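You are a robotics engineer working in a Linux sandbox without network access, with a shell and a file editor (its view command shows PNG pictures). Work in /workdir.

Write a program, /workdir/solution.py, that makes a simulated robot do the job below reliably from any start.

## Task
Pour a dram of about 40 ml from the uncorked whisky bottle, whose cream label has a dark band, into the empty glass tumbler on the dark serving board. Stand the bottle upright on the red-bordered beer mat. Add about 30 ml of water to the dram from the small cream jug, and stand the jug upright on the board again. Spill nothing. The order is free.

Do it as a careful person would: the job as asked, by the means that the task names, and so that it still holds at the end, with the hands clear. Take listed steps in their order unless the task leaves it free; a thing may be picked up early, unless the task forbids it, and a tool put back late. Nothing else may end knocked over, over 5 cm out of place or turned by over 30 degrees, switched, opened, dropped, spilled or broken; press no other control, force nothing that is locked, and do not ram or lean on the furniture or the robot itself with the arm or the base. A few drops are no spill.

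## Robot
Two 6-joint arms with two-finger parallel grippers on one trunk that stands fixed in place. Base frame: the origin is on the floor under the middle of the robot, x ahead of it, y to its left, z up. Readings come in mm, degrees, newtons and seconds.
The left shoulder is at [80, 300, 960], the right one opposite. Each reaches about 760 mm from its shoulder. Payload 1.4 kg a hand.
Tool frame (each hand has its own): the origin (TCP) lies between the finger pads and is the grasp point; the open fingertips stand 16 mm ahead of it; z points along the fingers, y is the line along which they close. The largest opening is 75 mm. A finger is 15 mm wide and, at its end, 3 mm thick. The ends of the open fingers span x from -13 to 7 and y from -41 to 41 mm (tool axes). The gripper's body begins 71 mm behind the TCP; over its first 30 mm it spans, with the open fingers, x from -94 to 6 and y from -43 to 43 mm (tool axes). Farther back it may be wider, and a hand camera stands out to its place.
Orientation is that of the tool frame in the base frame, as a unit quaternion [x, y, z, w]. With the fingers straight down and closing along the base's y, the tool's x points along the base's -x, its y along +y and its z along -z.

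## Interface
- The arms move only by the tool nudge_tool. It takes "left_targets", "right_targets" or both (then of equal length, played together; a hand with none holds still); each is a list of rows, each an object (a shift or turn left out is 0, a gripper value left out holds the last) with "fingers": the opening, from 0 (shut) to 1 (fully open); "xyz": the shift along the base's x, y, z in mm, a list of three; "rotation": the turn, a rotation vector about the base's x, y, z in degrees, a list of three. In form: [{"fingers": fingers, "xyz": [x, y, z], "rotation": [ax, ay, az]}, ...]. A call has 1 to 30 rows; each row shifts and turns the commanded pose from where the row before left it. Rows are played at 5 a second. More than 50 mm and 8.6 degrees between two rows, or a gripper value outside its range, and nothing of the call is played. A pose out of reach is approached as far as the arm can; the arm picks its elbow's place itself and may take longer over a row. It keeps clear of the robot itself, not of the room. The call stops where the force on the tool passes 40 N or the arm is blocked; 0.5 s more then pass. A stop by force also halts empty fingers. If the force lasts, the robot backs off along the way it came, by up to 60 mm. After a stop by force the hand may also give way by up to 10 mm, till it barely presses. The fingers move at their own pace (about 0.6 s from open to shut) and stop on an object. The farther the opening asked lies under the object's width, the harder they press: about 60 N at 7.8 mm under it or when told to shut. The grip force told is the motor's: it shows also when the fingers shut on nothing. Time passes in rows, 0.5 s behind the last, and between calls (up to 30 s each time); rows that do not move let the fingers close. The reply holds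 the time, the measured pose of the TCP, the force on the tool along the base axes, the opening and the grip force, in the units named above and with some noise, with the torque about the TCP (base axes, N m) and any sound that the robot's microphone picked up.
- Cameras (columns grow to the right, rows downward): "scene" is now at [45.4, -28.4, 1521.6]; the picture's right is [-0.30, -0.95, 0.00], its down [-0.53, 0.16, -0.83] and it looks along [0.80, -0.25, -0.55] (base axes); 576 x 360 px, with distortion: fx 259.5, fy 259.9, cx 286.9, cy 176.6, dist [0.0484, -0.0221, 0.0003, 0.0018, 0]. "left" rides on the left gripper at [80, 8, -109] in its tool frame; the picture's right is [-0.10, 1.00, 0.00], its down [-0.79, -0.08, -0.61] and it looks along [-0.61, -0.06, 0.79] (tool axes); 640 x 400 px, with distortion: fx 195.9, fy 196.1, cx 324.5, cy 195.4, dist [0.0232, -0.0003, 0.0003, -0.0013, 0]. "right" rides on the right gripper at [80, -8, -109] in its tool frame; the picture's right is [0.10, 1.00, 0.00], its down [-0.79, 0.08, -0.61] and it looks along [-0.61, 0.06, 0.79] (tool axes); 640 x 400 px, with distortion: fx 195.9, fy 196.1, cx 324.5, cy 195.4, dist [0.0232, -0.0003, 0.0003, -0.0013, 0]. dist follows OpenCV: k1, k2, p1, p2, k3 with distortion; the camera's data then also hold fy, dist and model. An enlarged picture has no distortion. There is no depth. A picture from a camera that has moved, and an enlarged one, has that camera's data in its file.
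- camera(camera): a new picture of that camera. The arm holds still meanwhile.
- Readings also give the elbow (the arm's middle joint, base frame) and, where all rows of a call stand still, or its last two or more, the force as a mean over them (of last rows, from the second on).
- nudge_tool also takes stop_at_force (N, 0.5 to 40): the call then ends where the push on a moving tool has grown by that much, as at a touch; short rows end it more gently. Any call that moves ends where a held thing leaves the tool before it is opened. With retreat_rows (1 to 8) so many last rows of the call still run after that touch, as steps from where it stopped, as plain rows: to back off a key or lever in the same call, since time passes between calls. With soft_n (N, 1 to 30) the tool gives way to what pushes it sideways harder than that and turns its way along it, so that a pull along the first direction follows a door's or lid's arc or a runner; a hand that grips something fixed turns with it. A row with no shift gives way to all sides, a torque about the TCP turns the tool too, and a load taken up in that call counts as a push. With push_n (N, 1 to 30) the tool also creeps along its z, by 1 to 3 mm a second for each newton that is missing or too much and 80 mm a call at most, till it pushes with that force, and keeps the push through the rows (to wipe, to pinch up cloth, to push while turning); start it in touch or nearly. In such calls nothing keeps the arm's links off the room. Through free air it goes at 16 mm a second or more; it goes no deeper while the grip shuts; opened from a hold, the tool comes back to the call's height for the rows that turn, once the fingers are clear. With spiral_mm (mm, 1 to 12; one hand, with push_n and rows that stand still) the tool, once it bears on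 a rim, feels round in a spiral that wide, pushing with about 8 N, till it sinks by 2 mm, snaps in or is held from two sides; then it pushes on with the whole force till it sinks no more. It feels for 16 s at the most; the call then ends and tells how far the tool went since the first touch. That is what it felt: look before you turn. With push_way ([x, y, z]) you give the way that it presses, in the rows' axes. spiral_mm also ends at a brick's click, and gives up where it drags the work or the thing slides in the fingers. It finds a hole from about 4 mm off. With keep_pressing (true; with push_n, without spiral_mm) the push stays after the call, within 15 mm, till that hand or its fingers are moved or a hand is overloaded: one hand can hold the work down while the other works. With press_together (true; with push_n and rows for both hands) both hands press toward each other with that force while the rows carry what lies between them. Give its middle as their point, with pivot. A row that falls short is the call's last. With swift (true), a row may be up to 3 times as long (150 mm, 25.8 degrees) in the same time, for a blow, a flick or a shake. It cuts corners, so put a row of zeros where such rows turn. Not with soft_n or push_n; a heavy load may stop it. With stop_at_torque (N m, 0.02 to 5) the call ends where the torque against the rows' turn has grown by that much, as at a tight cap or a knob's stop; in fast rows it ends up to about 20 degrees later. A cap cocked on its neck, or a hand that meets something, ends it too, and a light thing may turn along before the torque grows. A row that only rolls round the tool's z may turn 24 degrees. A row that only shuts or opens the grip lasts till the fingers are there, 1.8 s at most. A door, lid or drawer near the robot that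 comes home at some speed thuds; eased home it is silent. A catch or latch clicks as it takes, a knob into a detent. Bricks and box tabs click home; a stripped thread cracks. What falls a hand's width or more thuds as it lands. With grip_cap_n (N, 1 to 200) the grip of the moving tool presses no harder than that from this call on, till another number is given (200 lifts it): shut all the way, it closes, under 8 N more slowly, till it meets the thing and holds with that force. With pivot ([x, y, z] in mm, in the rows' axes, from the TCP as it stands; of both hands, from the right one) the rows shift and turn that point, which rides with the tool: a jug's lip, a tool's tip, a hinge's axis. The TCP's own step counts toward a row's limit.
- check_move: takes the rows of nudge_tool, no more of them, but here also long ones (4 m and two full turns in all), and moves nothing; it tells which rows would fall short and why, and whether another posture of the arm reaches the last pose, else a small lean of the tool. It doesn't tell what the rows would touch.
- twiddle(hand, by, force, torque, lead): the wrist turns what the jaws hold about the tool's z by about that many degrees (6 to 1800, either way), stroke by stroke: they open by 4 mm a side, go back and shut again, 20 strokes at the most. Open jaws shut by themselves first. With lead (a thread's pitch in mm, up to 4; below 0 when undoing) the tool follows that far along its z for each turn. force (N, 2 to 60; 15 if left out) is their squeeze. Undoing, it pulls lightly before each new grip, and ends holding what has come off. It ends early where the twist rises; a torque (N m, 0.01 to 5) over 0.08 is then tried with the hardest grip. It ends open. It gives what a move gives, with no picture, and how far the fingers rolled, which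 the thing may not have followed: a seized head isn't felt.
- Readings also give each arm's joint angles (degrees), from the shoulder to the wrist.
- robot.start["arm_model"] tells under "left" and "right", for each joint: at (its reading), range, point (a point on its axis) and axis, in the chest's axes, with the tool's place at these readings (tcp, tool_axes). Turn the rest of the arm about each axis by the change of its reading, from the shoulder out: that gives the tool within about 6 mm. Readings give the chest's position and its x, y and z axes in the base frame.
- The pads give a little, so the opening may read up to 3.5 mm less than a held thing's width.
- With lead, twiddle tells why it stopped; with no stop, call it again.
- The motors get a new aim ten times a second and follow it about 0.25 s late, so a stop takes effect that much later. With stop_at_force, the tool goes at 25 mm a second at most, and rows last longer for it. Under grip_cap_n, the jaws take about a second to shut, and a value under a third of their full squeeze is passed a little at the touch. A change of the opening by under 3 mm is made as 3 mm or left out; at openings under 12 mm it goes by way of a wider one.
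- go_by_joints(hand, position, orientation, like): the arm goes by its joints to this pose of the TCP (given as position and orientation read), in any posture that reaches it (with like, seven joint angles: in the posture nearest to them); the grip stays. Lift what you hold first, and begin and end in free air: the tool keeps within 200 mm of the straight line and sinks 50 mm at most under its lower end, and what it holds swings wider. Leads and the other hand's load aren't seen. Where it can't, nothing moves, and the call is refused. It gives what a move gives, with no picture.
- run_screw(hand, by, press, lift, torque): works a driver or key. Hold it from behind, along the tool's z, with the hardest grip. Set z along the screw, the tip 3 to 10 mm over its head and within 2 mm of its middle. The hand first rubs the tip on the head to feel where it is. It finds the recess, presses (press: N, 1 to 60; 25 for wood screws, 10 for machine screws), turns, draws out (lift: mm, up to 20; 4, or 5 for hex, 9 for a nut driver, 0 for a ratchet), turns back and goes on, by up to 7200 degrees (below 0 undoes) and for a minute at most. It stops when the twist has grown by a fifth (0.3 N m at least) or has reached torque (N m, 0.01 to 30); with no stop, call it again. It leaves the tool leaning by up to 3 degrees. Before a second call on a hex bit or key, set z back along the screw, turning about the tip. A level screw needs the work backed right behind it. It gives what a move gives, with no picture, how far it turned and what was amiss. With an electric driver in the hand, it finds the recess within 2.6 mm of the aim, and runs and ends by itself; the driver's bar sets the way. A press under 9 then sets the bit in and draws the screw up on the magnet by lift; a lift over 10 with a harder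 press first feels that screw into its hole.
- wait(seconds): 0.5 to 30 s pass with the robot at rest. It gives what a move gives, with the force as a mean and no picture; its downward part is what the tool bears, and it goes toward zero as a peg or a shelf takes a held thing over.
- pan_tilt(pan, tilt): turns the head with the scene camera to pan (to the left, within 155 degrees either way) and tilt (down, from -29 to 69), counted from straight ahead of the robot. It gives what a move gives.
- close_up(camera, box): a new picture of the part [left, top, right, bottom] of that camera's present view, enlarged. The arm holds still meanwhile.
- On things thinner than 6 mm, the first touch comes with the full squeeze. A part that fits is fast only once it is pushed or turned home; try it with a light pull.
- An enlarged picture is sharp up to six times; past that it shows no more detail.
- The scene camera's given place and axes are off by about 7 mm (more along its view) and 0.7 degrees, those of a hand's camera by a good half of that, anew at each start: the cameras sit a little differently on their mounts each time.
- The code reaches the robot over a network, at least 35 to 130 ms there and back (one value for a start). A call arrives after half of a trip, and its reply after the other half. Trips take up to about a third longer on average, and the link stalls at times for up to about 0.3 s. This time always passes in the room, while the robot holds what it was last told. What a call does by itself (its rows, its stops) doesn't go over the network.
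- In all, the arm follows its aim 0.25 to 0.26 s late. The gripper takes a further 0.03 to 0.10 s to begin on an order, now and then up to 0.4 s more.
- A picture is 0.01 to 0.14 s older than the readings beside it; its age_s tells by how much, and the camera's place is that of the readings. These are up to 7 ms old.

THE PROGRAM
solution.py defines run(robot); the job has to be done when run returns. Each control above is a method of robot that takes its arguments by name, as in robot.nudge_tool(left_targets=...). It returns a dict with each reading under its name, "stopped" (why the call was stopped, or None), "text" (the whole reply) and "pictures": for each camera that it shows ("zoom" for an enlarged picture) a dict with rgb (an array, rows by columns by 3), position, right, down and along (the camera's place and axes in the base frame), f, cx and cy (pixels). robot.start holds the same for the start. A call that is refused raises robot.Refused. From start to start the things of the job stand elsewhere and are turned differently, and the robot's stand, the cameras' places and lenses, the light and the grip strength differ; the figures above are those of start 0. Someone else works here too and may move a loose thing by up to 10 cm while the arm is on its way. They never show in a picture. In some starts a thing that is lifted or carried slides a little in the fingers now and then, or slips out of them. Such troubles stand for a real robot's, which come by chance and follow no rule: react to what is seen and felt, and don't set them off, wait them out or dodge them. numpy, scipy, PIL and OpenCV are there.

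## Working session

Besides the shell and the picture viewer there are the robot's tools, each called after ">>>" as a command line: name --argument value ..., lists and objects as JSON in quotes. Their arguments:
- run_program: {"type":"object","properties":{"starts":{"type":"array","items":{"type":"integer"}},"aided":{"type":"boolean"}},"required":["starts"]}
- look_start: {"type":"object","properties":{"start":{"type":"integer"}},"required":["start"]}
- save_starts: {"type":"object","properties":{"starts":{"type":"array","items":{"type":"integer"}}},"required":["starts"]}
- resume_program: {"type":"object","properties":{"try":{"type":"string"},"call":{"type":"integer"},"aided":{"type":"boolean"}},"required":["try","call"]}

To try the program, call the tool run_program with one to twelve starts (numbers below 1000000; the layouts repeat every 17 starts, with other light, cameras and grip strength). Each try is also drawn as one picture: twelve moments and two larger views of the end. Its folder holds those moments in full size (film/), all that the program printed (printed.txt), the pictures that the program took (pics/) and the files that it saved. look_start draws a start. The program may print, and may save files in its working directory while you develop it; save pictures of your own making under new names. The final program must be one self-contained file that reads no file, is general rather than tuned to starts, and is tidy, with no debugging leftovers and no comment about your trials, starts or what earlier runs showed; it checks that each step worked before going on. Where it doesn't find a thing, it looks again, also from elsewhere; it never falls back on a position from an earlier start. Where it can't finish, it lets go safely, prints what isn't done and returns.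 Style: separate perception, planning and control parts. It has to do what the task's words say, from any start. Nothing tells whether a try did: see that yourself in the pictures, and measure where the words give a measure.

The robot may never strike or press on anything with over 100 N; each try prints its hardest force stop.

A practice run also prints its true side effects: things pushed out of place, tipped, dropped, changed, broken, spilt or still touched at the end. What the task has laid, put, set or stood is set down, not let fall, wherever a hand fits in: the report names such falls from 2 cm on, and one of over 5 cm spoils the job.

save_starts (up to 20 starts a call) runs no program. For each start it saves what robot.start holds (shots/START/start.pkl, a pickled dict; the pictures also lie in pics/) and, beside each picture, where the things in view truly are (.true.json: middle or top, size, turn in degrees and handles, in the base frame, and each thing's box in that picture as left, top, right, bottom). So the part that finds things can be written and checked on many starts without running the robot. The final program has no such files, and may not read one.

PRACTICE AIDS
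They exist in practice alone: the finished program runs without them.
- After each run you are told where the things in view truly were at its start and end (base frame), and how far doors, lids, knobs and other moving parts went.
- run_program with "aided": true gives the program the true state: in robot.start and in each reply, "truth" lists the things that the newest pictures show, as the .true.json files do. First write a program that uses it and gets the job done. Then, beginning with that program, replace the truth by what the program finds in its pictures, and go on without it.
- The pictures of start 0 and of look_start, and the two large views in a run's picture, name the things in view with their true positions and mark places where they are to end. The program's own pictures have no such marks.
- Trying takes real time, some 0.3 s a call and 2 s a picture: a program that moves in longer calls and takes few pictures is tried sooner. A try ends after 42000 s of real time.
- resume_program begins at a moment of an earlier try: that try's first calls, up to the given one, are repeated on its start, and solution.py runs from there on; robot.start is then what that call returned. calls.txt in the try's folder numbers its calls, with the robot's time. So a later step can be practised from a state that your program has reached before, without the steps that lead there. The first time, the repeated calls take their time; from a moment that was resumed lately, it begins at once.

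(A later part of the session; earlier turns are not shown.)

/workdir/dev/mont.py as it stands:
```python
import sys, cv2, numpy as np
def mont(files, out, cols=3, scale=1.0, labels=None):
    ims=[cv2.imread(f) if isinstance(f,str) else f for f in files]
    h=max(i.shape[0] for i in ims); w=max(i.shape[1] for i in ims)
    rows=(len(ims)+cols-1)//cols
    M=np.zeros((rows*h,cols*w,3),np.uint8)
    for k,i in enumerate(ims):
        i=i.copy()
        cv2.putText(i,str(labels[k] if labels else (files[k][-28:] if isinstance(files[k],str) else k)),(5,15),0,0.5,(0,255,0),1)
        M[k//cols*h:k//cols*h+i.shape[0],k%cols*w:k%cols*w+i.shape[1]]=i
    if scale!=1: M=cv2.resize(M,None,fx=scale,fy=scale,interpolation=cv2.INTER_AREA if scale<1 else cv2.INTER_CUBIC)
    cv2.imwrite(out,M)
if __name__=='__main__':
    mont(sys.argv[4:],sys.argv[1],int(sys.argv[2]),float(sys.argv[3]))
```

```bash
cd /workdir; cat src/c2_world.py src/d_eyes.py
```

```text
# ======================================================================================
# Perception: what is known about the hands and the room
# ======================================================================================
# Moving bodies are covered by balls: rows of x, y, z and radius.

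def moved_balls(p, balls):
    centres = carry(p, balls[:, :3])
    return np.concatenate([centres, np.broadcast_to(balls[:, 3:], centres[..., :1].shape)], -1)


@cache
def gripper_balls(opening):
    slices = ((14, -3, 3), (7, -9, 3), (0, -16, 4.5), (-7, -23, 6), (-14, -27, 7.5),
              (-22, -31, 10), (-32, -37, 14), (-44, -48, 19), (-58, -66, 24))
    fingers = [(x, side * (opening + thick) / 2, z, thick / 2)
               for z, top, thick in slices for side in (1, -1)
               for x in np.linspace(top + thick / 2, 7 - thick / 2, 3)]
    fingers += [(3, side * (opening / 2 + y), -62, 5) for y in (4, 21) for side in (1, -1)]
    body = [(x, y, -86, 20) for x in (-76, -44, -12) for y in (-32, 0, 32)]
    motor = [(-44, 0, z, 35) for z in (-120, -150, -180)]
    camera = [(83, 0, -113, 20), (52, 0, -116, 10), (30, 0, -116, 10), (10, 0, -116, 10)]
    return np.array(fingers + body + motor + camera)


def arm_balls(chain, joints):
    frames = chain.frames(joints)
    forearm = np.array([(0, 0, 0, 50)] + [(x, 0, 55, 38) for x in np.linspace(45, 245, 5)])
    wrist = np.array([(74, 0, 55, 36), (35, 0, 35, 34)], float)
    return np.concatenate([moved_balls(frames[..., 2, :, :], forearm),
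                           moved_balls(frames[..., 3, :, :], wrist)], -2)


@cache
def handle_and_spout():
    core = stroke([(-r, 0, z) for r, z in JUG_HANDLE], 6)[:, :3]
    spout = [(34, 0, 82.5, 4.5), (30, 7, 82, 5), (30, -7, 82, 5), (29, 0, 76, 5)]
    return np.vstack([np.c_[core, np.full(len(core), JUG_HANDLE_RADIUS + 0.5)], spout])


@cache
def vessel_balls(name):
    radii, heights = np.transpose({"bottle": BOTTLE, "jug": JUG, "tumbler": TUMBLER}[name])
    levels = np.linspace(radii[0], heights[-1] - radii[-1], int(heights[-1] / 17))
    balls = [(0, 0, z, np.interp(z, heights, radii)) for z in levels]
    for z, size in ((9, 9), (heights[-1] - 3, 3)):
        around = compass(np.arange(0, 360, 36.0)) * (np.interp(z, heights, radii) - size + 1)
        balls += [(x, y, z, size) for x, y, _ in around]
    return np.vstack([balls, handle_and_spout()]) if name == "jug" else np.array(balls)


STEPPED = {"bottle": ((32.5, 190), (22, 215), (15, 274)), "dasher": ((21, 70), (14, 104), (4, 124))}


@dataclass
class Obstacles:
    frame: np.ndarray = field(default_factory=pose)     # that the boxes are given in
    boxes: list = field(default_factory=list)           # low and high corners
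    posts: list = field(default_factory=list)           # x, y, z of the top, radius
    balls: list = field(default_factory=list)

    def distance(self, points):
        flat = points.reshape(-1, 3)
        nearest = np.full(len(flat), 1000.0)
        local = carry(inverse(self.frame), flat)
        for low, high in self.boxes:
            nearest = np.minimum(nearest, np.maximum(low - local, local - high).max(1))
        for x, y, top, radius in self.posts:
            out, over = np.hypot(flat[:, 0] - x, flat[:, 1] - y) - radius, flat[:, 2] - top
            nearest = np.minimum(nearest, np.where(np.minimum(out, over) > 0, np.hypot(out, over),
                                                   np.maximum(out, over)))
        for balls in self.balls:
            for part in np.array_split(np.arange(len(flat)), 1 + len(flat) // 20000):
                gaps = cdist(flat[part], balls[:, :3]) - balls[:, 3]
                nearest[part] = np.minimum(nearest[part], gaps.min(1))
        return nearest.reshape(points.shape[:-1])

    def clearance(self, balls):
        return (self.distance(balls[..., :3]) - balls[..., 3]).min(-1)

    def ground(self, points):
        """The height of the furniture or the floor under the points."""
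        local, heights = carry(inverse(self.frame), points), 0.0
        for low, high in self.boxes:
            over = np.all((local > low) & (local < (*high[:2], np.inf)), -1)
            heights = np.maximum(heights, over * carry(self.frame, high)[2])
        return heights

    def sight_gap(self, eye, points):
        """How near the lines of sight to the points pass by an obstacle."""
        along = np.linspace(0.08, 0.95, 50)[:, None, None] ** 1.7
        return self.distance(points + along * (eye - points)).min(0)

    def hide(self, eye, points):
        return self.sight_gap(eye, points) < 3.0


class Hand:
    """What is known about one hand: its readings, their error, and what it holds.

    The error is a Kalman filter's estimate of six joint offsets, a shift of the whole arm and
    the share by which the arm sags more under a load than the readings tell.
    """

    def __init__(self, side, reply):
        self.side = side
        root = np.add(reply["chest position"], (60, 300 if side == "left" else -300, 0))
        self.chain = Chain(root)
        self.error = np.r_[np.zeros(9), 0.1]
        self.cover = np.diag([0.9, 0.6, 0.9, 2.0, 1.7, 2.8, 7.0, 7.0, 5.0, 0.06]) ** 2
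        self.joints = self.opening = None
        self.mount = None       # the camera's pose in the tool frame
        self.held = None        # the name of what it holds
        self.grip = None        # the pose of that in the tool frame
        self.first_grip = None  # as it was when the fingers shut
        self.weight = 0.0       # the part of its weight that the hand bears
        self.read(reply)

    def read(self, reply):
        axes = Rotation.from_quat(reply[self.side + "_orientation"]).as_matrix()
        joints = self.chain.joints(pose(reply[self.side + "_position"], axes))
        if self.joints is not None:
            self.doubt(length(joints - self.joints) / 40)
        self.joints, self.opening = joints, reply[self.side + "_opening"]

    def doubt(self, amount):
        drift = np.array([0.1, 0.1, 0.1, 0.25, 0.3, 0.3, 1, 1, 1, 0])
        self.cover = self.cover + amount * np.diag(drift ** 2)

    def sag(self, joints):
        """The joints' give under one newton of the load."""
        if not self.held:
            return np.zeros_like(joints)
        middle = carry(self.grip, 0.4 * KINDS[self.held].height * UP)
        levers = np.degrees(self.chain.jacobian(joints, middle)[..., 2, :]) / 1000
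        return -np.degrees(levers / STIFFNESS)

    def has_slid(self):
        """Whether the load has slid so far that it had better be taken anew."""
        slide = gap(inverse(self.first_grip), inverse(self.grip))
        return length(slide[:3]) > 18 or length(slide[3:5]) > 20

    @property
    def flex(self):
        return self.error[9]

    @property
    def pose(self):
        joints = self.joints + self.error[:6] + self.flex * self.weight * self.sag(self.joints)
        return shifted(self.chain.hand(joints), self.error[6:9])

    def joints_for(self, poses):
        """The readings at which the empty hand truly has these poses."""
        return self.chain.joints(shifted(poses, -self.error[6:9])) - self.error[:6]

    def _slope(self):
        jacobian = self.chain.jacobian(self.joints + self.error[:6], place_of(self.mount))
        return np.c_[jacobian, np.eye(6)[:, :3], jacobian @ self.sag(self.joints) * self.weight]

    def camera_spread(self):
        slope = self._slope()
        return np.sqrt(np.diag(slope @ self.cover @ slope.T))

    def correct(self, change, information):
        """Take in a measured shift and turn of the camera."""
        slope = self._slope()
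        self.cover = inverse(inverse(self.cover) + slope.T @ information @ slope)
        self.error = self.error + self.cover @ slope.T @ information @ change

    def balls(self, poses, opening=None, held=None, grip=None):
        """Balls on the arm, the hand and its load; as they are now, unless told otherwise."""
        if opening is None:
            opening, held, grip = self.opening, self.held, self.grip
        carried = gripper_balls(opening)
        if held:
            carried = np.vstack([carried, moved_balls(grip, vessel_balls(held))])
        return np.concatenate([moved_balls(poses, carried),
                               arm_balls(self.chain, self.chain.joints(poses))], -2)


class World:
    """The hands, and the poses of the things that stand about."""

    def __init__(self, reply):
        self.hands = {side: Hand(side, reply) for side in ("left", "right")}
        self.things = {}
        self.room_yaw = 0.0
        self.volume = 0.0       # what the tumbler was last seen to hold
        self.poor_views = []    # places from which a pour was watched that did not work

    def read(self, reply):
        for hand in self.hands.values():
            hand.read(reply)

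    def knows(self, name):
        return name in self.things or any(hand.held == name for hand in self.hands.values())

    def pose_of(self, name):
        for hand in self.hands.values():
            if hand.held == name:
                return hand.pose @ hand.grip
        if name not in self.things:
            raise Trouble(f"the {name} was not found")
        return self.things[name]

    def supposing(self, **moves):
        """This world, were the named things to stand elsewhere or (given None) nowhere."""
        other = copy(self)
        other.things = {name: at for name, at in {**self.things, **moves}.items() if at is not None}
        return other

    def obstacles(self, *without):
        """Everything in the way, but for the named things, hands or "furniture"."""
        found = Obstacles()
        if "furniture" not in without and "board" in self.things:
            x, y, z = np.multiply(BOARD_SIZE, (0.5, 0.5, 1))
            found.frame = self.things["board"]
            found.boxes = [((-x, -y, -50), (x, y, z)),                      # board
                           ((-x - 55, -2000, -900), (900, 2000, 0)),        # counter
                           ((x + 35, -2000, 0), (900, 2000, 2000)),         # back bar
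                           ((-x, -2000, 0), (900, -y - 10, 130))]           # row of glasses
        for name, at in self.things.items():
            if name not in without + ("board", "mat"):
                steps = STEPPED.get(name, [(KINDS[name].radius, KINDS[name].height)])
                found.posts += [(*carry(at, top * UP), radius) for radius, top in steps]
                if name == "jug":
                    found.balls.append(moved_balls(at, handle_and_spout()))
        for side, hand in self.hands.items():
            if side not in without:
                found.balls.append(hand.balls(hand.pose, hand.opening))
            if hand.held and hand.held not in without:
                found.balls.append(moved_balls(hand.pose @ hand.grip, vessel_balls(hand.held)))
        return found


# ======================================================================================
# Perception: looking
# ======================================================================================

def corners_of(name, at, margin=15.0):
    """Points round a thing, to frame it in a picture."""
    kind = KINDS[name]
    around = compass(np.arange(0, 360, 45.0)) * (kind.radius + margin)
    points = np.vstack([around - margin * UP, around + (kind.height + margin) * UP])
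    if name == "jug":
        points = np.vstack([points, (-70 - margin, 0, 60)])
    return carry(at, points)


class Eyes:
    """Takes the pictures and keeps the world up to date with them."""

    def __init__(self, robot, world):
        self.robot, self.world = robot, world
        self.lenses = {name: View.of(p) for name, p in robot.start["pictures"].items()}
        self.scene_camera = None
        self.last_seen = {}     # where things stood before the newest survey
        self.missed = None      # a thing that has since been looked for in vain
        for side, hand in world.hands.items():
            hand.mount = self._find_mount(hand, self.lenses[side])

    @staticmethod
    def _find_mount(hand, lens):
        """Where a hand's camera sits, from how it sees the open fingers."""
        mount = inverse(hand.pose) @ lens.camera
        view, fingers = View(lens.rgb, mount, lens.focal, lens.centre, lens.dist), finger_outline()

        def score(steps, width):
            fits = view.match(fingers, pose(steps), 2 * width).mean(1)
            return fits - 0.004 * ((steps / 3.5) ** 2).sum(1)

        return shifted(mount, -climb(score, (3.5, 3.5, 3.5)))

    def camera_pose(self, camera):
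        hand = self.world.hands.get(camera)
        return hand.pose @ hand.mount if hand else self.scene_camera

    def pixels(self, camera, points):
        return self.lenses[camera].pixels(carry(inverse(self.camera_pose(camera)), points))

    def faces(self, camera, point):
        pixel = self.pixels(camera, point)
        return bool(np.all((pixel > 10) & (pixel < self.lenses[camera].size - 10)))

    def look(self, camera, points=None, box=None):
        """A new view: the camera's whole picture, or one enlarged to the points or the box."""
        if points is not None:
            size = self.lenses[camera].size
            pixels = np.clip(self.pixels(camera, points), 0, size)
            half = size / 2 * np.clip((np.ptp(pixels, axis=0) / size).max(), 1 / 6, 1)
            middle = np.clip((pixels.min(0) + pixels.max(0)) / 2, half, size - half)
            box = np.r_[middle - half, middle + half] if half[0] < 0.4 * size[0] else None
        if box is None:
            reply = self.robot.camera(camera=camera)
        else:
            reply = self.robot.close_up(camera=camera, box=box.tolist())
        view = View.of(reply["pictures"][camera if box is None else "zoom"])
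        view.camera = self.camera_pose(camera)
        view.screens = partial(self.world.obstacles, "furniture", camera)
        hand = self.world.hands.get(camera)
        for block in gripper_blocks(hand.opening) if hand else ():
            hull = cv2.convexHull(view.project(carry(hand.pose, block)).astype(np.int32))
            cv2.fillConvexPoly(view.free, hull, 0)
        return view

    def aim_head(self, pan, tilt):
        """Turn the head, and level its camera by the room's straight edges."""
        self.robot.pan_tilt(pan=pan, tilt=tilt)
        view = View.of(self.robot.camera(camera="scene")["pictures"]["scene"])
        spin = turn(square_up(view, 0.0, (1.25, 1.25, 15))[0])
        self.world.room_yaw = -yaw_of(spin)
        axes = turn(self.world.room_yaw * UP) @ spin @ axes_of(view.camera)
        self.scene_camera = pose(view.eye, axes)

    def panorama(self, camera):
        """The counter within reach, from four enlarged pictures."""
        size = self.lenses[camera].size
        area = [(x, y, COUNTER_Z) for x in (420, 850) for y in (-500, 420)]
        area += [(x, 330, COUNTER_Z + 290) for x in (450, 800)]
        pixels = np.clip(self.pixels(camera, area), 0, size)
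        low, high = pixels.min(0), pixels.max(0)
        tile = size * 0.53 * ((high - low) / size).max()
        starts = [low + (high - tile - low) * (i, j) for i in (0, 1) for j in (0, 1)]
        tiles = [self.look(camera, box=np.r_[start, start + tile])
                 for start in np.clip(starts, 0, size - tile)]
        view = stitch(tiles)
        view.screens = tiles[0].screens
        return view

    def survey(self):
        """Find anew everything that is not in a hand; the hands must be out of the view."""
        view, things = self.panorama("scene"), self.world.things
        self.last_seen = {name: at for name, at in things.items() if name != self.missed}
        self.missed = None
        things.clear()
        self._seek(view, "board", grid_on(pose(), (500, 780), (-400, 100), COUNTER_Z))
        board = fit([view], "board", self.world.pose_of("board"), (9, 5, 9, 0, 0, 0.7), 0).pose
        raised = (COUNTER_Z - place_of(board)[2]) * UP
        view.camera = self.scene_camera = shifted(self.scene_camera, raised)
        things["board"] = shifted(board, raised)
        self.seek_missing(view)
        mat = self.last_seen.get("mat")
        if mat is not None and "bottle" in things and length(gap(mat, things["bottle"])[:2]) < 20:
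            things.setdefault("mat", mat)       # the bottle hides most of a mat under it

    def seek_missing(self, view):
        board, x, y = self.world.pose_of("board"), BOARD_SIZE[0] / 2, BOARD_SIZE[1] / 2
        on_board = grid_on(board, (10 - x, x - 9), (10 - y, y - 9), BOARD_Z)
        on_counter = grid_on(board, (-x - 45, x + 40), (y + 25, y + 450), COUNTER_Z)
        for name, areas in (("jug", (on_board, on_counter)), ("bottle", (on_counter, on_board)),
                            ("jar", (on_board,)), ("tumbler", (on_board, on_counter)),
                            ("dasher", (on_board,)), ("mat", (on_counter,)),
                            ("cork", (on_counter,))):
            for places in areas:
                if not self.world.knows(name):
                    self._seek(view, name, places)

    def _seek(self, view, name, places):
        kind = KINDS[name]
        if name not in ("board", "mat"):
            others = Obstacles(posts=self.world.obstacles().posts)
            places = places[others.distance(places) > kind.radius - 6]
        if name == "jug":
            body = np.vstack([ring(22, z, step=18)[:, :3] for z in (20, 45, 70)])
            light = sample(view.rgb.mean(2), view.project(places[:, None] + body))
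            light = np.percentile(light, 20, axis=1)
            places = places[light > 0.6 * light.max()]
        found = search(view, name, places, self.world.room_yaw, self.last_seen.get(name))
        if found.score > kind.least_score and found.share > 0.25:
            self.world.things[name] = found.pose

    def locate(self, side):
        """Find where a hand truly is: its turn by the room's edges, its place by the things."""
        hand, view = self.world.hands[side], self.look(side)
        hand.doubt(0.5)
        span = 1.25 * np.ceil(2.5 * hand.camera_spread()[3:].max())
        spin, information = square_up(view, self.world.room_yaw, (span,) * 3)
        information = information @ inverse(np.eye(3) + 0.15 ** 2 * information)
        hand.correct(np.r_[0, 0, 0, spin], np.kron(np.diag([0, 1]), information))

        view.camera = self.camera_pose(side)
        spread = 1.3 * hand.camera_spread()
        marks = []
        for name, at in self.world.things.items():
            outline = shown_outline(view, name, at)[0][::2]
            marks.append(np.hstack([carry(at, outline[:, :3]), outline[:, 3:] @ axes_of(at).T]))
        marks, found = np.vstack(marks), np.zeros(6)
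        if len(marks) < 60:
            return
        for part in (1.0, 0.25):
            def score(steps, width):
                poses = nudged(pose(), found + steps, view.eye)
                fits = view.match(marks, poses, 0.5 * width * part * spread[:3].max()).mean(1)
                return fits - 0.001 * (((found + steps) / spread) ** 2).sum(1)

            found = found + climb(score, spread * part, rounds=10)
        if score(np.zeros((1, 6)), 0.0)[0] > 0.15:
            hand.correct(-found, np.diag([1.0, 1.0, 1.0, 10.0, 10.0, 10.0]))

    def _views_of(self, name, cameras):
        at = self.world.pose_of(name)
        middle = carry(at, KINDS[name].height / 2 * UP)
        return [self.look(c, corners_of(name, at)) for c in cameras if self.faces(c, middle)]

    def confirm(self, name, *cameras):
        """See that a standing thing is still in its place, and refine that place."""
        kind = KINDS[name]
        spread = (4, 4, 0, 0, 0, 4 if len(kind.yaws) > 1 else 0)
        found = fit(self._views_of(name, cameras), name, self.world.pose_of(name), spread)
        if found.score < kind.least_score:
            self.missed = name
            raise Trouble(f"the {name} is not seen where it stood")
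        self.world.things[name] = found.pose

    def track(self, side):
        """See how the thing in a hand lies in it."""
        hand = self.world.hands[side]
        self.locate(side)
        views = self._views_of(hand.held, ("scene", "left", "right"))
        at = hand.pose @ hand.grip
        closing = axes_of(hand.pose)[:, 1]
        ahead = unit(np.cross(closing, axes_of(at)[:, 2]))
        refit = partial(fit, views, hand.held, axes=[ahead, closing, np.cross(ahead, closing)])
        fits = [refit(at, (9, 4, 12, 1, 6, 6))]     # the pads keep it from leaning sideways
        fits += [refit(at @ pose(-slide * UP), (4, 3, 4, 0.7, 2, 2))
                 for slide in np.arange(0, 0.17 * KINDS[hand.held].height, 14)]
        found = max(fits, key=lambda f: f.score - length(gap(at, f.pose)) / 300)
        if found.score < KINDS[hand.held].least_score:
            raise Trouble(f"the {hand.held} is not seen in the hand")
        hand.grip = inverse(hand.pose) @ found.pose
```

```bash
cd /workdir; grep -E " (take|stand|search (tumbler|jug|board|dasher)|> |TROUBLE)" runs/032_start2054/trace.txt | cut -c1-150 | head -90; cat dev/lay2.sh; ls dev
```

```text
  0    0.0 > look_round
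  8    9.0 search board [ 680.2 -160.2  903. ] y5 l0.0 0.64 1.00 dt 0.81
  8    9.0 search jug [ 626.6 -158.6  931. ] y93 l0.0 0.82 1.00 dt 0.46
  8    9.0 search tumbler [701.8 -19.3 931. ] y5 l0.0 0.57 1.00 dt 0.24
  8    9.0 search dasher [735.4 -95.1 931. ] y5 l0.0 0.66 1.00 dt 0.12
 10   11.0 take bottle left [ 657.9  145.1 1040.7] h-14 p4 d -90  dt 0.94
 10   11.0 > pick_up
 24   27.0 > grip
 31   39.0 > pour
170  198.0 > put_away
170  198.0 > stand
170  198.0 stand [719.6 294.3 905. ] y-100 l0.0 dt 0.01
177  207.0 > set_down
180  207.0 > release
183  207.0 > look_round
188  220.0 search board [ 689.5 -160.8  903. ] y5 l0.0 0.75 1.00 dt 0.86
188  220.0 search jug [ 626.7 -158.5  931. ] y93 l0.0 0.81 1.00 dt 0.51
188  220.0 search tumbler [704.  -19.2 931. ] y5 l0.0 0.55 1.00 dt 0.27
188  220.0 search dasher [734.  -95.2 931. ] y5 l0.0 0.60 1.00 dt 0.17
190  222.0 take jug right [ 623.4 -156.7  998.4] h-29 p20 d 122 MOVE [ 631.8 -165.6  931. ] y79 l0.0 dt 13.25
190  222.0 > pick_up
204  237.0 > grip
211  250.0 > stand
211  250.0 stand [ 631.8 -165.6  931. ] y85 l0.0 dt 0.01
216  256.0 > set_down
219  256.0 > release
222  256.0 > look_round
227  271.0 search board [ 689.7 -160.7  903. ] y5 l0.0 0.74 1.00 dt 1.02
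227  271.0 search jug [ 629.4 -163.5  931. ] y87 l0.0 0.82 1.00 dt 0.73
227  271.0 search tumbler [703.6 -19.3 931. ] y5 l0.0 0.56 1.00 dt 0.33
227  271.0 search dasher [733.9 -95.3 931. ] y5 l0.0 0.56 1.00 dt 0.19
229  273.0 take jug right [ 627.2 -165.6 1001.6] h44 p40 d 43 MOVE [ 631.8 -165.6  931. ] y50 l0.0 dt 12.95
229  273.0 > pick_up
243  288.0 > grip
250  298.0 > stand
250  298.0 stand [ 631.8 -165.6  931. ] y50 l0.0 dt 0.01
255  304.0 > set_down
258  304.0 > release
261  304.0 > look_round
266  317.0 search board [ 689.5 -160.8  903. ] y5 l0.0 0.74 1.00 dt 0.95
266  317.0 search jug [ 631.8 -161.7  931. ] y49 l0.0 0.81 1.00 dt 0.65
266  317.0 search tumbler [703.9 -19.1 931. ] y5 l0.0 0.56 1.00 dt 0.27
266  317.0 search dasher [733.5 -95.2 931. ] y5 l0.0 0.60 1.00 dt 0.16
268  319.0 take tumbler left [ 700.6  -17.1 1006. ] h-32 p14 d -0 MOVE [613.  -62.3 931. ] y-32 l0.0 dt 11.02
268  319.0 > pick_up
282  333.0 > grip
289  342.0 > stand
289  342.0 stand [613.  -62.3 931. ] y-32 l0.0 dt 0.02
294  349.0 > set_down
297  349.0 > release
300  349.0 > look_round
305  364.0 search board [ 689.5 -160.8  903. ] y5 l0.0 0.77 1.00 dt 0.82
305  364.0 search jug [ 631.8 -161.7  931. ] y49 l0.0 0.81 1.00 dt 0.60
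305  364.0 search tumbler [612.2 -61.5 931. ] y-32 l0.0 0.55 1.00 dt 0.27
305  364.0 search dasher [734.4 -95.4 931. ] y5 l0.0 0.59 0.76 dt 0.16
307  366.0 take jug right [ 628.3 -163.   998.4] h20 p20 d 29  dt 1.83
307  366.0 > pick_up
321  379.0 > grip
328  391.0 > pour
404  471.0 > put_away
404  471.0 > stand
404  471.0 stand [ 628.9 -160.1  931. ] y47 l0.0 dt 0.42
409  477.0 > set_down
412  477.0 > release
415  477.0 > look_round
420  490.0 search board [ 689.5 -160.8  903. ] y5 l0.0 0.77 1.00 dt 0.86
420  490.0 search jug [ 632.4 -162.9  931. ] y49 l0.0 0.81 1.00 dt 0.61
420  490.0 search tumbler [ 663.3 -219.8  931. ] y5 l0.0 0.45 0.74 dt 0.27
420  490.0 search dasher [733.7 -95.3 931. ] y5 l0.0 0.48 1.00 dt 0.19
422  492.0 > put_away
422  492.0 TROUBLE put_away there is no free way to put the tumbler away
422  492.0 > look_round
426  496.0 search board [ 689.5 -160.8  903. ] y5 l0.0 0.78 1.00 dt 0.98
426  496.0 search jug [ 632.2 -162.8  931. ] y49 l0.0 0.81 1.00 dt 0.76
426  496.0 search tumbler [ 662.7 -219.5  931. ] y5 l0.0 0.45 0.74 dt 0.33
426  496.0 search dasher [732.6 -95.4 931. ] y5 l0.0 0.46 1.00 dt 0.20
428  498.0 > put_away
428  498.0 TROUBLE put_away there is no free way to put the tumbler away
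428  498.0 > look_round
432  502.0 search board [ 689.3 -160.7  903. ] y5 l0.0 0.77 1.00 dt 0.96
432  502.0 search jug [ 632.  -162.9  931. ] y48 l0.0 0.81 1.00 dt 0.71
432  502.0 search tumbler [ 662.8 -219.6  931. ] y5 l0.0 0.45 0.74 dt 0.31
432  502.0 search dasher [734.5 -95.2 931. ] y5 l0.0 0.50 1.00 dt 0.23
434  504.0 > put_away
434  504.0 TROUBLE put_away there is no free way to put the tumbler away
434  504.0 > look_round
438  508.0 search board [ 689.2 -160.8  903. ] y5 l0.0 0.77 1.00 dt 0.92
438  508.0 search jug [ 632.2 -162.9  931. ] y48 l0.0 0.81 1.00 dt 0.67
438  508.0 search tumbler [ 663.2 -219.9  931. ] y5 l0.0 0.46 0.74 dt 0.30
438  508.0 search dasher [732.9 -95.5 931. ] y5 l0.0 0.44 1.00 dt 0.18
export OMP_NUM_THREADS=1; cd /workdir/dev; python3 -c "import tools"; printf "%s\n" "$@" | xargs -P2 -n3 python3 lay.py 2>&1
D.pkl
G.pkl
GG.pkl
H.pkl
Y.pkl
acc.py
base0.py
core.py
debug.py
e1.py
e2.py
e3.py
e4.py
e5.py
ed.py
ex.py
ex2.py
exp.py
g1.py
g10.py
g11.py
g12.py
g13.py
g14.py
g15.py
g2.py
g3.py
g4.py
g5.py
g6.py
g7.py
g8.py
g9.py
gd.py
gr.py
gr2.py
gs.py
j1.py
kin.py
last.py
lay.py
lay2.sh
m1.png
m2.png
mkexp.py
mont.py
names.py
old
pl.py
plot.py
pm.py
probe.py
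pud.py
raw.py
rect.py
replay.py
rt.py
sd.py
show.py
sol.py
sv.py
t1.py
t10.py
t11.py
t12.py
t13.py
t14.py
t15.py
t16.py
t17.py
t18.py
t19.py
t2.py
t20.py
t21.py
t22.py
t3.py
t4.py
t5.py
t6.py
t7.py
t8.py
t9.py
tips.py
tools.py
tp.sh
trk.py
trk2.py
trk3.py
uw.py
v.py
wk.py
z.py
```

```bash
cd /workdir; cat src/c_view.py; cat src/b_shapes.py
```

```text
# ======================================================================================
# Perception: pictures, and fitting outlines to them
# ======================================================================================

class View:
    """A picture with its camera; the camera's pose has x right, y down and z ahead."""

    def __init__(self, rgb, camera, focal, centre, dist=None):
        self.rgb, self.camera, self.dist = np.asarray(rgb), camera, dist
        self.focal, self.centre = np.asarray(focal, float), np.asarray(centre, float)
        self.size = np.array(self.rgb.shape[1::-1])
        self.free = np.ones(self.rgb.shape[:2], np.float32)
        self.screens = None     # gives, for a thing's name, the obstacles that may hide it
        self._edges = {}

    @classmethod
    def of(cls, picture):
        axes = np.stack([picture[k] for k in ("right", "down", "along")], 1)
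        dist = np.array(picture["dist"], float) if "dist" in picture else None
        return cls(picture["rgb"], pose(picture["position"], turn(turn_of(axes))),
                   (picture["f"], picture.get("fy", picture["f"])),
                   (picture["cx"], picture["cy"]), dist)

    @property
    def eye(self):
        return place_of(self.camera)

    def pixels(self, local):
        """Pixels of points in the camera's own frame."""
        depth = np.maximum(local[..., 2], 1.0)
        x, y = local[..., 0] / depth, local[..., 1] / depth
        if self.dist is not None:
            k1, k2, p1, p2 = self.dist[:4].tolist()
            x, y = np.clip(x, -3, 3), np.clip(y, -3, 3)
            r2 = np.minimum(x * x + y * y, 4.0)
            gain = 1 + k1 * r2 + k2 * r2 * r2
            x, y = (x * gain + 2 * p1 * x * y + p2 * (r2 + 2 * x * x),
                    y * gain + 2 * p2 * x * y + p1 * (r2 + 2 * y * y))
        (fx, fy), (cx, cy) = self.focal.tolist(), self.centre.tolist()
        return np.stack([fx * x + cx, fy * y + cy], -1)

    def project(self, points):
        return self.pixels((np.asarray(points, float) - self.eye) @ axes_of(self.camera))

    def rays(self, pixels):
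        flat = (np.asarray(pixels, float) - self.centre) / self.focal
        if self.dist is not None:
            flat = cv2.undistortPoints(flat.reshape(-1, 1, 2), np.eye(3),
                                       self.dist).reshape(flat.shape)
        ahead = np.concatenate([flat, np.ones_like(flat[..., :1])], -1)
        return unit(ahead) @ axes_of(self.camera).T

    def edges(self, blur):
        """Edge directions as doubled angles (two channels), evened out for contrast."""
        if not self._edges:
            shade = cv2.GaussianBlur(np.log(self.rgb.astype(np.float32) + 14), (0, 0), 0.8)
            gx = cv2.Scharr(shade, -1, 1, 0, scale=1 / 32)
            gy = cv2.Scharr(shade, -1, 0, 1, scale=1 / 32)
            xx, yy, xy = (gx * gx).sum(2), (gy * gy).sum(2), (gx * gy).sum(2)
            weight = self.free / (xx + yy + 0.06 ** 2)
            self._edges[0] = np.dstack([(xx - yy) * weight, 2 * xy * weight])
        blur = round(1.5 ** round(np.log(max(blur, 0.7)) / np.log(1.5)), 2)
        if blur not in self._edges:
            self._edges[blur] = cv2.GaussianBlur(self._edges[0], (0, 0), blur)
        return self._edges[blur]

    def match(self, outline, poses, blur_mm=0.0):
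        """How well each point of an outline lies on an edge (-1 to 1), for each of the poses."""
        seen = (inverse(self.camera) @ poses.reshape(-1, 4, 4)).astype(np.float32)
        points, ways = outline[:, :3].astype(np.float32), outline[:, 3:].astype(np.float32)
        edges = self.edges(blur_mm * self.focal[0] / np.median(length(carry(seen[0], points))))
        scores = []
        for part in np.array_split(seen, 1 + len(seen) // 500):
            spin = np.swapaxes(axes_of(part), 1, 2)
            local = points @ spin + place_of(part)[:, None]
            at = self.pixels(local)
            du, dv = np.moveaxis(self.pixels(local + ways @ spin) - at, -1, 0)
            found = sample(edges, at)
            scores.append((found[..., 0] * (dv * dv - du * du) - found[..., 1] * 2 * du * dv)
                          / (du * du + dv * dv + 1e-6))
        return np.vstack(scores)


def sample(image, pixels):
    return cv2.remap(image, np.clip(pixels, -9, 9000).astype(np.float32), None, cv2.INTER_LINEAR)


def outline_in(view, name, at):
    return KINDS[name].outline(carry(inverse(at), view.eye))


def shown_outline(view, name, at):
    """The part of a thing's outline that the view can show, and its share of the whole."""
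    outline = outline_in(view, name, at)
    points = carry(at, outline[:, :3])
    shown = sample(view.free, view.project(points)[None])[0] > 0.99
    if view.screens and shown.any():
        shown[shown] = ~view.screens(name).hide(view.eye, points[shown])
    return outline[shown], shown.mean()


def climb(score, spread, rounds=14, count=240):
    """Maximise score(candidates, width) about zero by the cross-entropy method.

    width falls from 1 towards 0 as the search narrows.
    """
    random = np.random.default_rng(1)
    spread = np.asarray(spread, float)
    middle, cover = np.zeros(len(spread)), np.eye(len(spread))
    for k in range(rounds):
        tries = random.multivariate_normal(middle, cover, count * (3 if k == 0 else 1))
        tries[0] = middle
        best = tries[np.argsort(-score(tries * spread, 0.7 ** k))[:count // 10]]
        cover = 0.25 * cover + 0.75 * (best - middle).T @ (best - middle) / len(best)
        middle = best.mean(0)
    return middle * spread


@dataclass
class Fit:
    pose: np.ndarray
    score: float        # how well the shown edges match, up to 1
    share: float        # of the outline that is shown, summed over the views


def fit(views, name, guess, spread, pull=0.002, axes=np.eye(3)):
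    """The pose near guess at which a thing fits the views best.

    spread gives the expected error: shifts along the axes, and turns about them.
    """
    spread = np.asarray(spread, float)
    about = carry(guess, KINDS[name].height / 2 * UP)
    found = np.zeros(6)

    def moved(steps=0.0):
        return nudged(guess, (found + steps) @ np.kron(np.eye(2), axes), about)

    for part in (1.0, 0.2):
        shown = [(v, *shown_outline(v, name, moved())) for v in views]
        shown = [entry for entry in shown if entry[2] > 0.08]
        if not shown:
            return Fit(guess, 0.0, 0.0)

        def agreement(steps, blur):
            return np.hstack([v.match(o, moved(steps), blur) for v, o, _ in shown]).mean(1)

        def score(steps, width):
            far = (((found + steps) / np.maximum(spread, 1e-6)) ** 2).sum(1)
            return agreement(steps, 0.4 * width * part * spread[:3].max()) - pull * far

        found = found + climb(score, spread * part, rounds=10)
    return Fit(moved(), agreement(0.0, 0.3)[0], sum(entry[2] for entry in shown))


def search(view, name, places, room_yaw, last_seen=None):
    """The best fit of a standing thing among grid places, or near where it was last seen."""
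    yaws = np.add(KINDS[name].yaws, room_yaw)

    def lead_among(here, yaw):
        outline = outline_in(view, name, standing(here.mean(0), yaw))[::2]
        scores = view.match(outline, standing(here, yaw), 1.75).mean(1)
        return scores.max(), standing(here[scores.argmax()], yaw)

    def evidence(at):
        """Unlike a mean, this does not favour a turn in which the handle is hidden."""
        return (view.match(outline_in(view, name, at), at, 0.7) - 0.35).sum()

    cells = np.unique(np.floor(places[:, :2] / 60), axis=0, return_inverse=True)[1].ravel()
    leads = [max((lead_among(places[cells == cell], yaw) for yaw in yaws), key=itemgetter(0))
             for cell in range(cells.max() + 1)]
    refit = partial(fit, [view], name, spread=(3, 3, 0, 0, 0, np.ptp(yaws[:2]) / 2))
    fits = [refit(lead) for _, lead in sorted(leads, key=itemgetter(0))[-4:]]
    found = max(fits, key=lambda f: f.score * np.sqrt(f.share))
    if last_seen is not None:
        again = refit(last_seen)
        found = again if again.score > 0.85 * found.score and again.share > 0.25 else found
    if name == "jug":
        found = refit(max(standing(place_of(found.pose), np.arange(0, 360, 4.0)), key=evidence))
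    return found


def stitch(tiles):
    """One view made of several that were taken from the same place."""
    first = tiles[0]
    frame = np.array([(0, 0), (1, 0), (1, 1), (0, 1)], np.float32)
    corners = np.array([first.project(t.eye + 500 * t.rays(frame * t.size)) for t in tiles])
    origin = np.floor(corners.min((0, 1)))
    size = tuple((corners.max((0, 1)) - origin).astype(int).tolist())
    total = 0.0
    for tile, quad in zip(tiles, corners - origin):
        feather = np.outer(*(np.bartlett(n + 2)[1:-1] for n in tile.size[::-1]))[..., None]
        layer = np.dstack([tile.rgb * feather, feather]).astype(np.float32)
        warp = cv2.getPerspectiveTransform((frame * tile.size).astype(np.float32),
                                           quad.astype(np.float32))
        total = total + cv2.warpPerspective(layer, warp, size)
    rgb = total[..., :3] / np.maximum(total[..., 3:], 1e-9)
    return View(rgb, first.camera, first.focal, first.centre - origin)


def grid_on(frame, x_span, y_span, z, step=5.0):
    """Places on a level grid laid out in the frame of a standing thing."""
    x, y = np.meshgrid(np.arange(*x_span, step), np.arange(*y_span, step))
    places = carry(frame, np.stack([x.ravel(), y.ravel(), 0 * x.ravel()], 1))
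    places[:, 2] = z
    return places


def square_up(view, room_yaw, span):
    """The turn of the camera that makes the room's straight edges level or plumb.

    Gives the turn (a rotation vector) and its information matrix, in degrees.
    """
    grey = (np.sqrt(view.rgb.mean(2) / 255) * 255).astype(np.uint8)
    found = cv2.createLineSegmentDetector(cv2.LSD_REFINE_STD, 0.8, 0.6, 1.2).detect(grey)[0]
    if found is None:
        return np.zeros(3), np.zeros((3, 3))
    ends = found.reshape(-1, 2, 2)
    size = length(ends[:, 0] - ends[:, 1])
    keep = (size > 15) & (sample(view.free, ends.mean(1)[None])[0] > 0.5)
    if keep.sum() < 12:
        return np.zeros(3), np.zeros((3, 3))
    rays, size = view.rays(ends[keep]), size[keep]
    normals = unit(np.cross(rays[:, 0], rays[:, 1]))
    room = turn(room_yaw * UP)
    lever = np.sqrt(1.001 - (unit(rays.sum(1)) @ room) ** 2)
    steps = [np.arange(-s, s + 0.1, 1.25) if s > 1 else [0.0] for s in span]
    tries = turn(np.stack(np.meshgrid(*steps), -1).reshape(-1, 3))
    misses = (np.abs(normals @ np.swapaxes(tries, 1, 2) @ room) / lever).min(2)
    spin = tries[(np.exp(-(misses / 0.022) ** 2) @ np.minimum(size, 100)).argmax()]
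    noise, each = 0.35 / size + 0.002, np.arange(len(size))
    for _ in range(12):
        turned = normals @ spin.T
        misses = turned @ room / lever
        axis = np.abs(misses).argmin(1)
        miss = misses[each, axis]
        slope = np.radians(np.cross(turned, room.T[axis])) / lever[each, axis][:, None]
        weighted = slope.T / (noise * (1 + (miss / (2 * noise)) ** 2)) ** 2
        spin = turn(-np.linalg.solve(weighted @ slope + 0.03 * np.eye(3), weighted @ miss)) @ spin
    return turn_of(spin), weighted @ slope


# ======================================================================================
# Perception: what things look like
# ======================================================================================
# An outline is an n x 6 array: points on a thing's visible edges, and the edges' directions.

def stroke(corners, step=3.0):
    """Outline along a polyline."""
    corners = np.asarray(corners, float)
    run = np.r_[0, np.cumsum(length(np.diff(corners, axis=0)))]
    at = np.arange(step / 2, run[-1], step)
    leg = np.searchsorted(run, at) - 1
    way = unit(corners[leg + 1] - corners[leg])
    return np.hstack([corners[leg] + way * (at - run[leg])[:, None], way])


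def ring(radius, z, middle=0.0, half=180.0, step=3.0):
    return stroke(compass(np.linspace(middle - half, middle + half, 90)) * radius + z * UP, step)


def rectangle(half_x, half_y, z, step):
    signs = ((1, 1), (-1, 1), (-1, -1), (1, -1), (1, 1))
    return stroke([(a * half_x, b * half_y, z) for a, b in signs], step)


def flanks(profile, eye, step=3.0):
    """The two sides of a turned body with this (radius, height) profile, as seen from eye."""
    r, _, z, dr, _, dz = stroke([(r, 0, z) for r, z in profile], step).T
    cosine = (r + dr / np.maximum(dz, 1e-3) * (eye[2] - z)) / length(eye[:2])
    seen = np.abs(cosine) < 0.95
    r, z, dr, dz = (v[seen, None] for v in (r, z, dr, dz))
    sides = []
    for sign in (1, -1):
        out = compass(bearing(eye) + sign * np.degrees(np.arccos(cosine[seen])))
        sides.append(np.hstack([out * r + z * UP, out * dr + dz * UP]))
    return np.vstack(sides)


BOTTLE = ((32.5, 3), (32.5, 163), (29, 175), (16.5, 207), (14.8, 217), (15, 224), (14.3, 274))
TUMBLER = ((32.1, 0), (34, 88))
TUMBLER_INSIDE = ((29.7, 12), (31.6, 88))
JUG = ((34, 0.5), (36, 3), (36.5, 8), (36.5, 16), (35.6, 27), (34, 42), (32, 58), (30.7, 68),
       (31.2, 76), (32.2, 86))
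JUG_HANDLE = ((34, 67), (40, 76.5), (48, 80), (57, 77), (63.5, 68), (65.5, 58), (62.5, 44),
              (55, 30), (46, 20), (38, 14))
JUG_HANDLE_RADIUS = 3.7
JUG_SPOUT = 6.1
JAR = ((38.5, 0), (39, 150))
DASHER = ((21, 1), (21, 58), (11, 76), (10.5, 84))


def bottle_outline(eye):
    near = bearing(eye)
    mouth = 180 if eye[2] > 274 else 80
    return np.vstack([flanks(BOTTLE[:6], eye, 4), flanks(BOTTLE[5:], eye, 1.5),
                      ring(14.2, 274, near, mouth, 1.5), ring(15, 224, near, 80, 1.5),
                      ring(31.5, 1, near, 80), ring(32.5, 41, step=9), ring(32.5, 146, step=9)])


def tumbler_outline(eye):
    return np.vstack([flanks(TUMBLER, eye), ring(32.6, 87, step=2),
                      ring(32, 0.5, bearing(eye), 80)])


def gauge_outline(eye):
    """The tumbler from the side, with the edges of its thick floor."""
    near = bearing(eye)
    return np.vstack([tumbler_outline(eye), ring(30.8, -1, near, 70, 2),
                      ring(29.7, 11, near, 70, 1)])


def jug_outline(eye):
    half, radii = (180, (32.2, 28.8)) if eye[2] > 86 else (80, (32.2,))
    around = compass(bearing(eye) + np.linspace(-half, half, 121))
    spout = JUG_SPOUT * np.exp(-(bearing(around) / 20.0) ** 2)[:, None]
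    parts = [flanks(JUG, eye), ring(35, 0.3, bearing(eye), 60)]
    parts += [stroke(around * (radius + spout) + 86 * UP) for radius in radii]
    core = stroke([(-r, 0, z) for r, z in JUG_HANDLE], 2)
    sight = unit(core[:, :3] - eye)
    back = np.linspace(5, 90, 12)[:, None, None]
    before = core[:, :3] - back * sight
    seen = ~((length(before[..., :2]) < 33) & (before[..., 2] < 86)).any(0)
    across = unit(np.cross(sight, core[:, 3:])) * JUG_HANDLE_RADIUS
    parts += [np.hstack([core[:, :3] + s * across, core[:, 3:]])[seen] for s in (1, -1)]
    return np.vstack(parts)


def jar_outline(eye):
    return np.vstack([flanks(JAR, eye, 4), ring(38, 149.5), ring(38, 0.5, bearing(eye), 80)])


def dasher_outline(eye):
    return np.vstack([flanks(DASHER, eye, 2), flanks(((3, 102), (2.3, 124)), eye, 2),
                      ring(20.5, 0.5, bearing(eye), 80, 2)])


def cork_outline(eye):
    near = bearing(eye)
    return np.vstack([flanks(((16, 20), (16, 31)), eye, 1.5), ring(15.3, 32, near + 180, 90, 2),
                      ring(16, 19.5, near, 85, 2), ring(9.5, 0.5, near, 80, 2)])


def board_outline(eye):
    x, y, z = BOARD_SIZE[0] / 2, BOARD_SIZE[1] / 2, BOARD_SIZE[2]
    foot = rectangle(x - 0.5, y - 0.5, 0.3, 5)
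    facing = np.cross(eye - foot[:, :3], foot[:, 3:])[:, 2] > 0
    return np.vstack([rectangle(x, y, z, 5), rectangle(x - 5.5, y - 6.3, z, 5), foot[facing]])


def mat_outline(eye):
    return np.vstack([rectangle(half, half, MAT_SIZE[2], 4) for half in (47.2, 41.5, 36.8)])


@dataclass(frozen=True)
class Kind:
    outline: object
    radius: float
    height: float
    least_score: float      # of a fit that counts as found
    yaws: tuple = (0.0,)    # the turns in which it is looked for


KINDS = {
    "board": Kind(board_outline, 213, BOARD_SIZE[2], 0.3, (-3.0, 0.0, 3.0)),
    "mat": Kind(mat_outline, 66, MAT_SIZE[2], 0.3, tuple(np.arange(-45, 45, 7.5))),
    "bottle": Kind(bottle_outline, 32.5, 274, 0.25),
    "tumbler": Kind(tumbler_outline, 34, 88, 0.25),
    "gauge": Kind(gauge_outline, 34, 88, 0.25),
    "jug": Kind(jug_outline, 36.5, 86, 0.25, tuple(np.arange(0, 360, 10.0))),
    "jar": Kind(jar_outline, 39, 150, 0.25),
    "dasher": Kind(dasher_outline, 21, 124, 0.25),
    "cork": Kind(cork_outline, 16, 32, 0.45),
}


def finger_outline():
    """The open fingers as the hand's own camera sees them, in the tool frame."""
    edges = (((6.5, 39.4, 9), (6.5, 46.5, -20), (6.5, 61.7, -55)),
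             ((-7.7, 37.5, 7), (-21.3, 37.5, -6), (-30.4, 37.5, -22), (-37.7, 37.5, -36)),
             ((6.5, 38.7, 5), (6.5, 39.2, -60)), ((6.5, 40, -63.5), (6.5, 58, -63.5)))
    return np.vstack([stroke(np.multiply(e, (1, s, 1)), 1.5) for e in edges for s in (1, -1)])


def gripper_blocks(opening):
    """Corner points of convex pieces that cover the gripper in its own camera's view."""
    y = opening / 2
    finger = np.array([(7, y, 11), (7, y + 3, 11), (-22, y - 1, -4), (-60, y - 1, -50),
                       (7, y + 27, -56), (7, y + 27, -70), (7, y - 1, -70), (-60, y + 27, -70)])
    rail = [(x, s * 50, z) for x in (-2, -60) for s in (1, -1) for z in (-52, -88)]
    body = [(x, s * 32, z) for x in (-14, -60) for s in (1, -1) for z in (-70, -150)]
    return [finger, finger * (1, -1, 1), np.array(rail), np.array(body)]
```

```bash
cd /workdir/dev; cat tools.py sv.py v.py z.py
```

```text
import sys,glob,pickle,os,time,types
import numpy as np, cv2
np.set_printoptions(precision=2,suppress=True,linewidth=200)
src=''.join(open(f).read() for f in sorted(glob.glob('/workdir/src/*.py')))
if open('/workdir/dev/sol.py').read()!=src: open('/workdir/dev/sol.py','w').write(src)
import sol
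from sol import *
from mont import mont
def load(run):
    run=glob.glob('/workdir/runs/'+run)[0]
    L=pickle.load(open(run+'/log.pkl','rb'))
    files=sorted((f for f in glob.glob(run+'/pics/*.png') if '/000_' not in f),key=lambda f:int(os.path.basename(f).split('_')[0])); k=0
    for l in L:
        l['views']={}
        for c,p in l['pics'].items():
            if l['n']==0: f=f'{run}/pics/000_{c}.png'
            else:
                if k>=len(files): continue
                f=files[k]; k+=1
            l['file']=f
            l['views'][c]=l['view']=View.of(dict(p,rgb=cv2.imread(f)[...,::-1].copy()))
    return L
NAMES={'serving board':'board','beer mat':'mat','whisky bottle':'bottle','medium tumbler':'tumbler','water jug':'jug','glass jar':'jar','dasher bottle':'dasher'}
def truth(T):
    out={}
    for k,t in T.items():
        if k not in NAMES: continue
        n=NAMES[k]; p=np.r_[t['centre'][:2],(903 if n in('board','mat','bottle') else 931)]; y=t['yaw']
        if n=='board': y+=90
        if n=='jug': y+=180; p+=16*compass(y)
        out[n]=standing(p,y)
    return out
def draw(v,things,k=1,gamma=.6,im=None):
    if im is None: im=cv2.resize(((v.rgb[...,::-1]/255.)**gamma*255).astype(np.uint8),None,fx=k,fy=k,interpolation=cv2.INTER_CUBIC)
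    for n,P in things.items():
        o=outline_in(v,n,P); s=v.match(o,P)[0]
        for (u,w),q in zip((v.project(carry(P,o[:,:3]))+.5)*k-.5,s):
            if abs(u)<5000 and abs(w)<5000: cv2.circle(im,(int(u*16),int(w*16)),12 if k>1 else 6,(0,255,0) if q>.3 else (255,0,255),-1,cv2.LINE_AA,4)
    return im
from tools import *
from v import load2,getworld,view
def surveys(pat):
    for run in sorted(glob.glob('/workdir/runs/'+pat)):
        try: L=load2(os.path.basename(run))
        except Exception as e: continue
        S=[l for l in L if l['tag'].endswith('survey') and l['file']]
        for k in range(0,len(S)-3,4):
            yield os.path.basename(run),S[k:k+4]
def pano(T):
    v=stitch([view(l) for l in T]); w=getworld(T[0])
    for h in w.hands.values():
        if len(h.error)<10: h.error=np.r_[h.error,.1]
    v.screens=partial(w.obstacles,'furniture','scene'); return v,w
if __name__=='__main__':
  out=[]
  for pat in sys.argv[1:]:
    last=None
    for run,T in surveys(pat):
        th=T[0]['things']; w=getworld(T[0])
        if 'jug' not in th or any(h.held=='jug' for h in w.hands.values()): continue
        if last is not None and last[0]==run and length(gap(last[1],th['jug']))<4: continue
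        last=(run,th['jug'])
        v,w=pano(T); w.things={'board':th['board']}
        yaws=yaw_of(th['jug'])+np.arange(0,360,3.); S=[];M=[]
        for y in yaws:
            at=standing(place_of(th['jug']),y); m=v.match(outline_in(v,'jug',at),at,0.7)[0]; S.append(m.sum()); M.append(m.mean())
        S=np.array(S);M=np.array(M); far=np.abs((yaws-yaws[0]+180)%360-180)>20
        out.append((S[~far].max()-S[far].max(),M[~far].max()-M[far].max(),run,T[0]['n'],round(yaws[0]),round((yaws[far][S[far].argmax()]+180)%360-180)))
  out.sort(); print(len(out),np.percentile([o[0] for o in out],[5,25,50,75]).round(),np.percentile([o[1] for o in out],[0,2,5,25,50,75]).round(3))
  for o in out[:10]: print('%.1f %.3f'%o[:2],*o[2:])
from tools import *
def load2(run):
    run=sorted(glob.glob('/workdir/runs/'+run))[-1]
    L=pickle.load(open(run+'/log2.pkl','rb'))
    files=sorted((f for f in glob.glob(run+'/pics/*.png') if '/000_' not in f),key=lambda f:int(os.path.basename(f).split('_')[0]))
    for l in L: l['file']=files[l['pic']-1] if l['pic']<=len(files) else None
    return L
def view(l): return View(cv2.imread(l['file'])[...,::-1].copy(),l['camera'],l['focal'],l['centre'],l['dist'])
def getworld(l):
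    d=pickle.loads(l['world']); w=World.__new__(World); w.room_yaw=d['yaw']; w.things=d['things']; w.hands={}
    for k,h in d['hands'].items():
        H=Hand.__new__(Hand); vars(H).update(h); H.chain=Chain((60,300 if k=='left' else -300,960)); w.hands[k]=H
    return w
if __name__=='__main__':
    L=load2(sys.argv[1]); pats=sys.argv[4:]; raw='raw' in pats
    def ok(l,p):
        if '-' in p: a,b=p.split('-'); return int(a)<=l['n']<=int(b)
        return p==str(l['n']) if p.isdigit() else l['tag'].endswith(p)
    sel=[l for l in L if any(ok(l,p) for p in pats)]
    mont([draw(view(l),{} if raw else l['things'],gamma=.75) for l in sel],'m1.png',int(sys.argv[2]),float(sys.argv[3]),[f"{l['n']} {l['cam']} {l['tag'][-30:]}" for l in sel])
from v import *
# z.py run cols scale n...   upright crops round the tumbler
def crop(l,size=(300,420),span=150,zc=65,gamma=.75):
    v=view(l); T=l['things']['tumbler']; c=carry(T,zc*UP); a=unit(c-v.eye); r=unit(np.cross(a,UP)); d=np.cross(a,r)
    k=span/size[1]; u,w=np.meshgrid((np.arange(size[0])-size[0]/2)*k,(np.arange(size[1])-size[1]/2)*k)
    P=c+u[...,None]*r+w[...,None]*d
    im=cv2.remap(v.rgb,v.project(P).astype(np.float32),None,cv2.INTER_CUBIC)
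    return ((im[...,::-1]/255.)**gamma*255).astype(np.uint8)
if __name__=='__main__':
    L=load2(sys.argv[1]); cols=int(sys.argv[2]); W,H,span,zc=[int(x) for x in sys.argv[3].split(',')]
    def ok(l,p):
        if '-' in p: a,b=p.split('-'); return int(a)<=l['n']<=int(b)
        return p==str(l['n'])
    sel=[l for l in L if any(ok(l,p) for p in sys.argv[4:])]
    mont([crop(l,(W,H),span,zc) for l in sel],'m1.png',cols,1,[f"{l['n']} {l['t']:.1f}" for l in sel])
```

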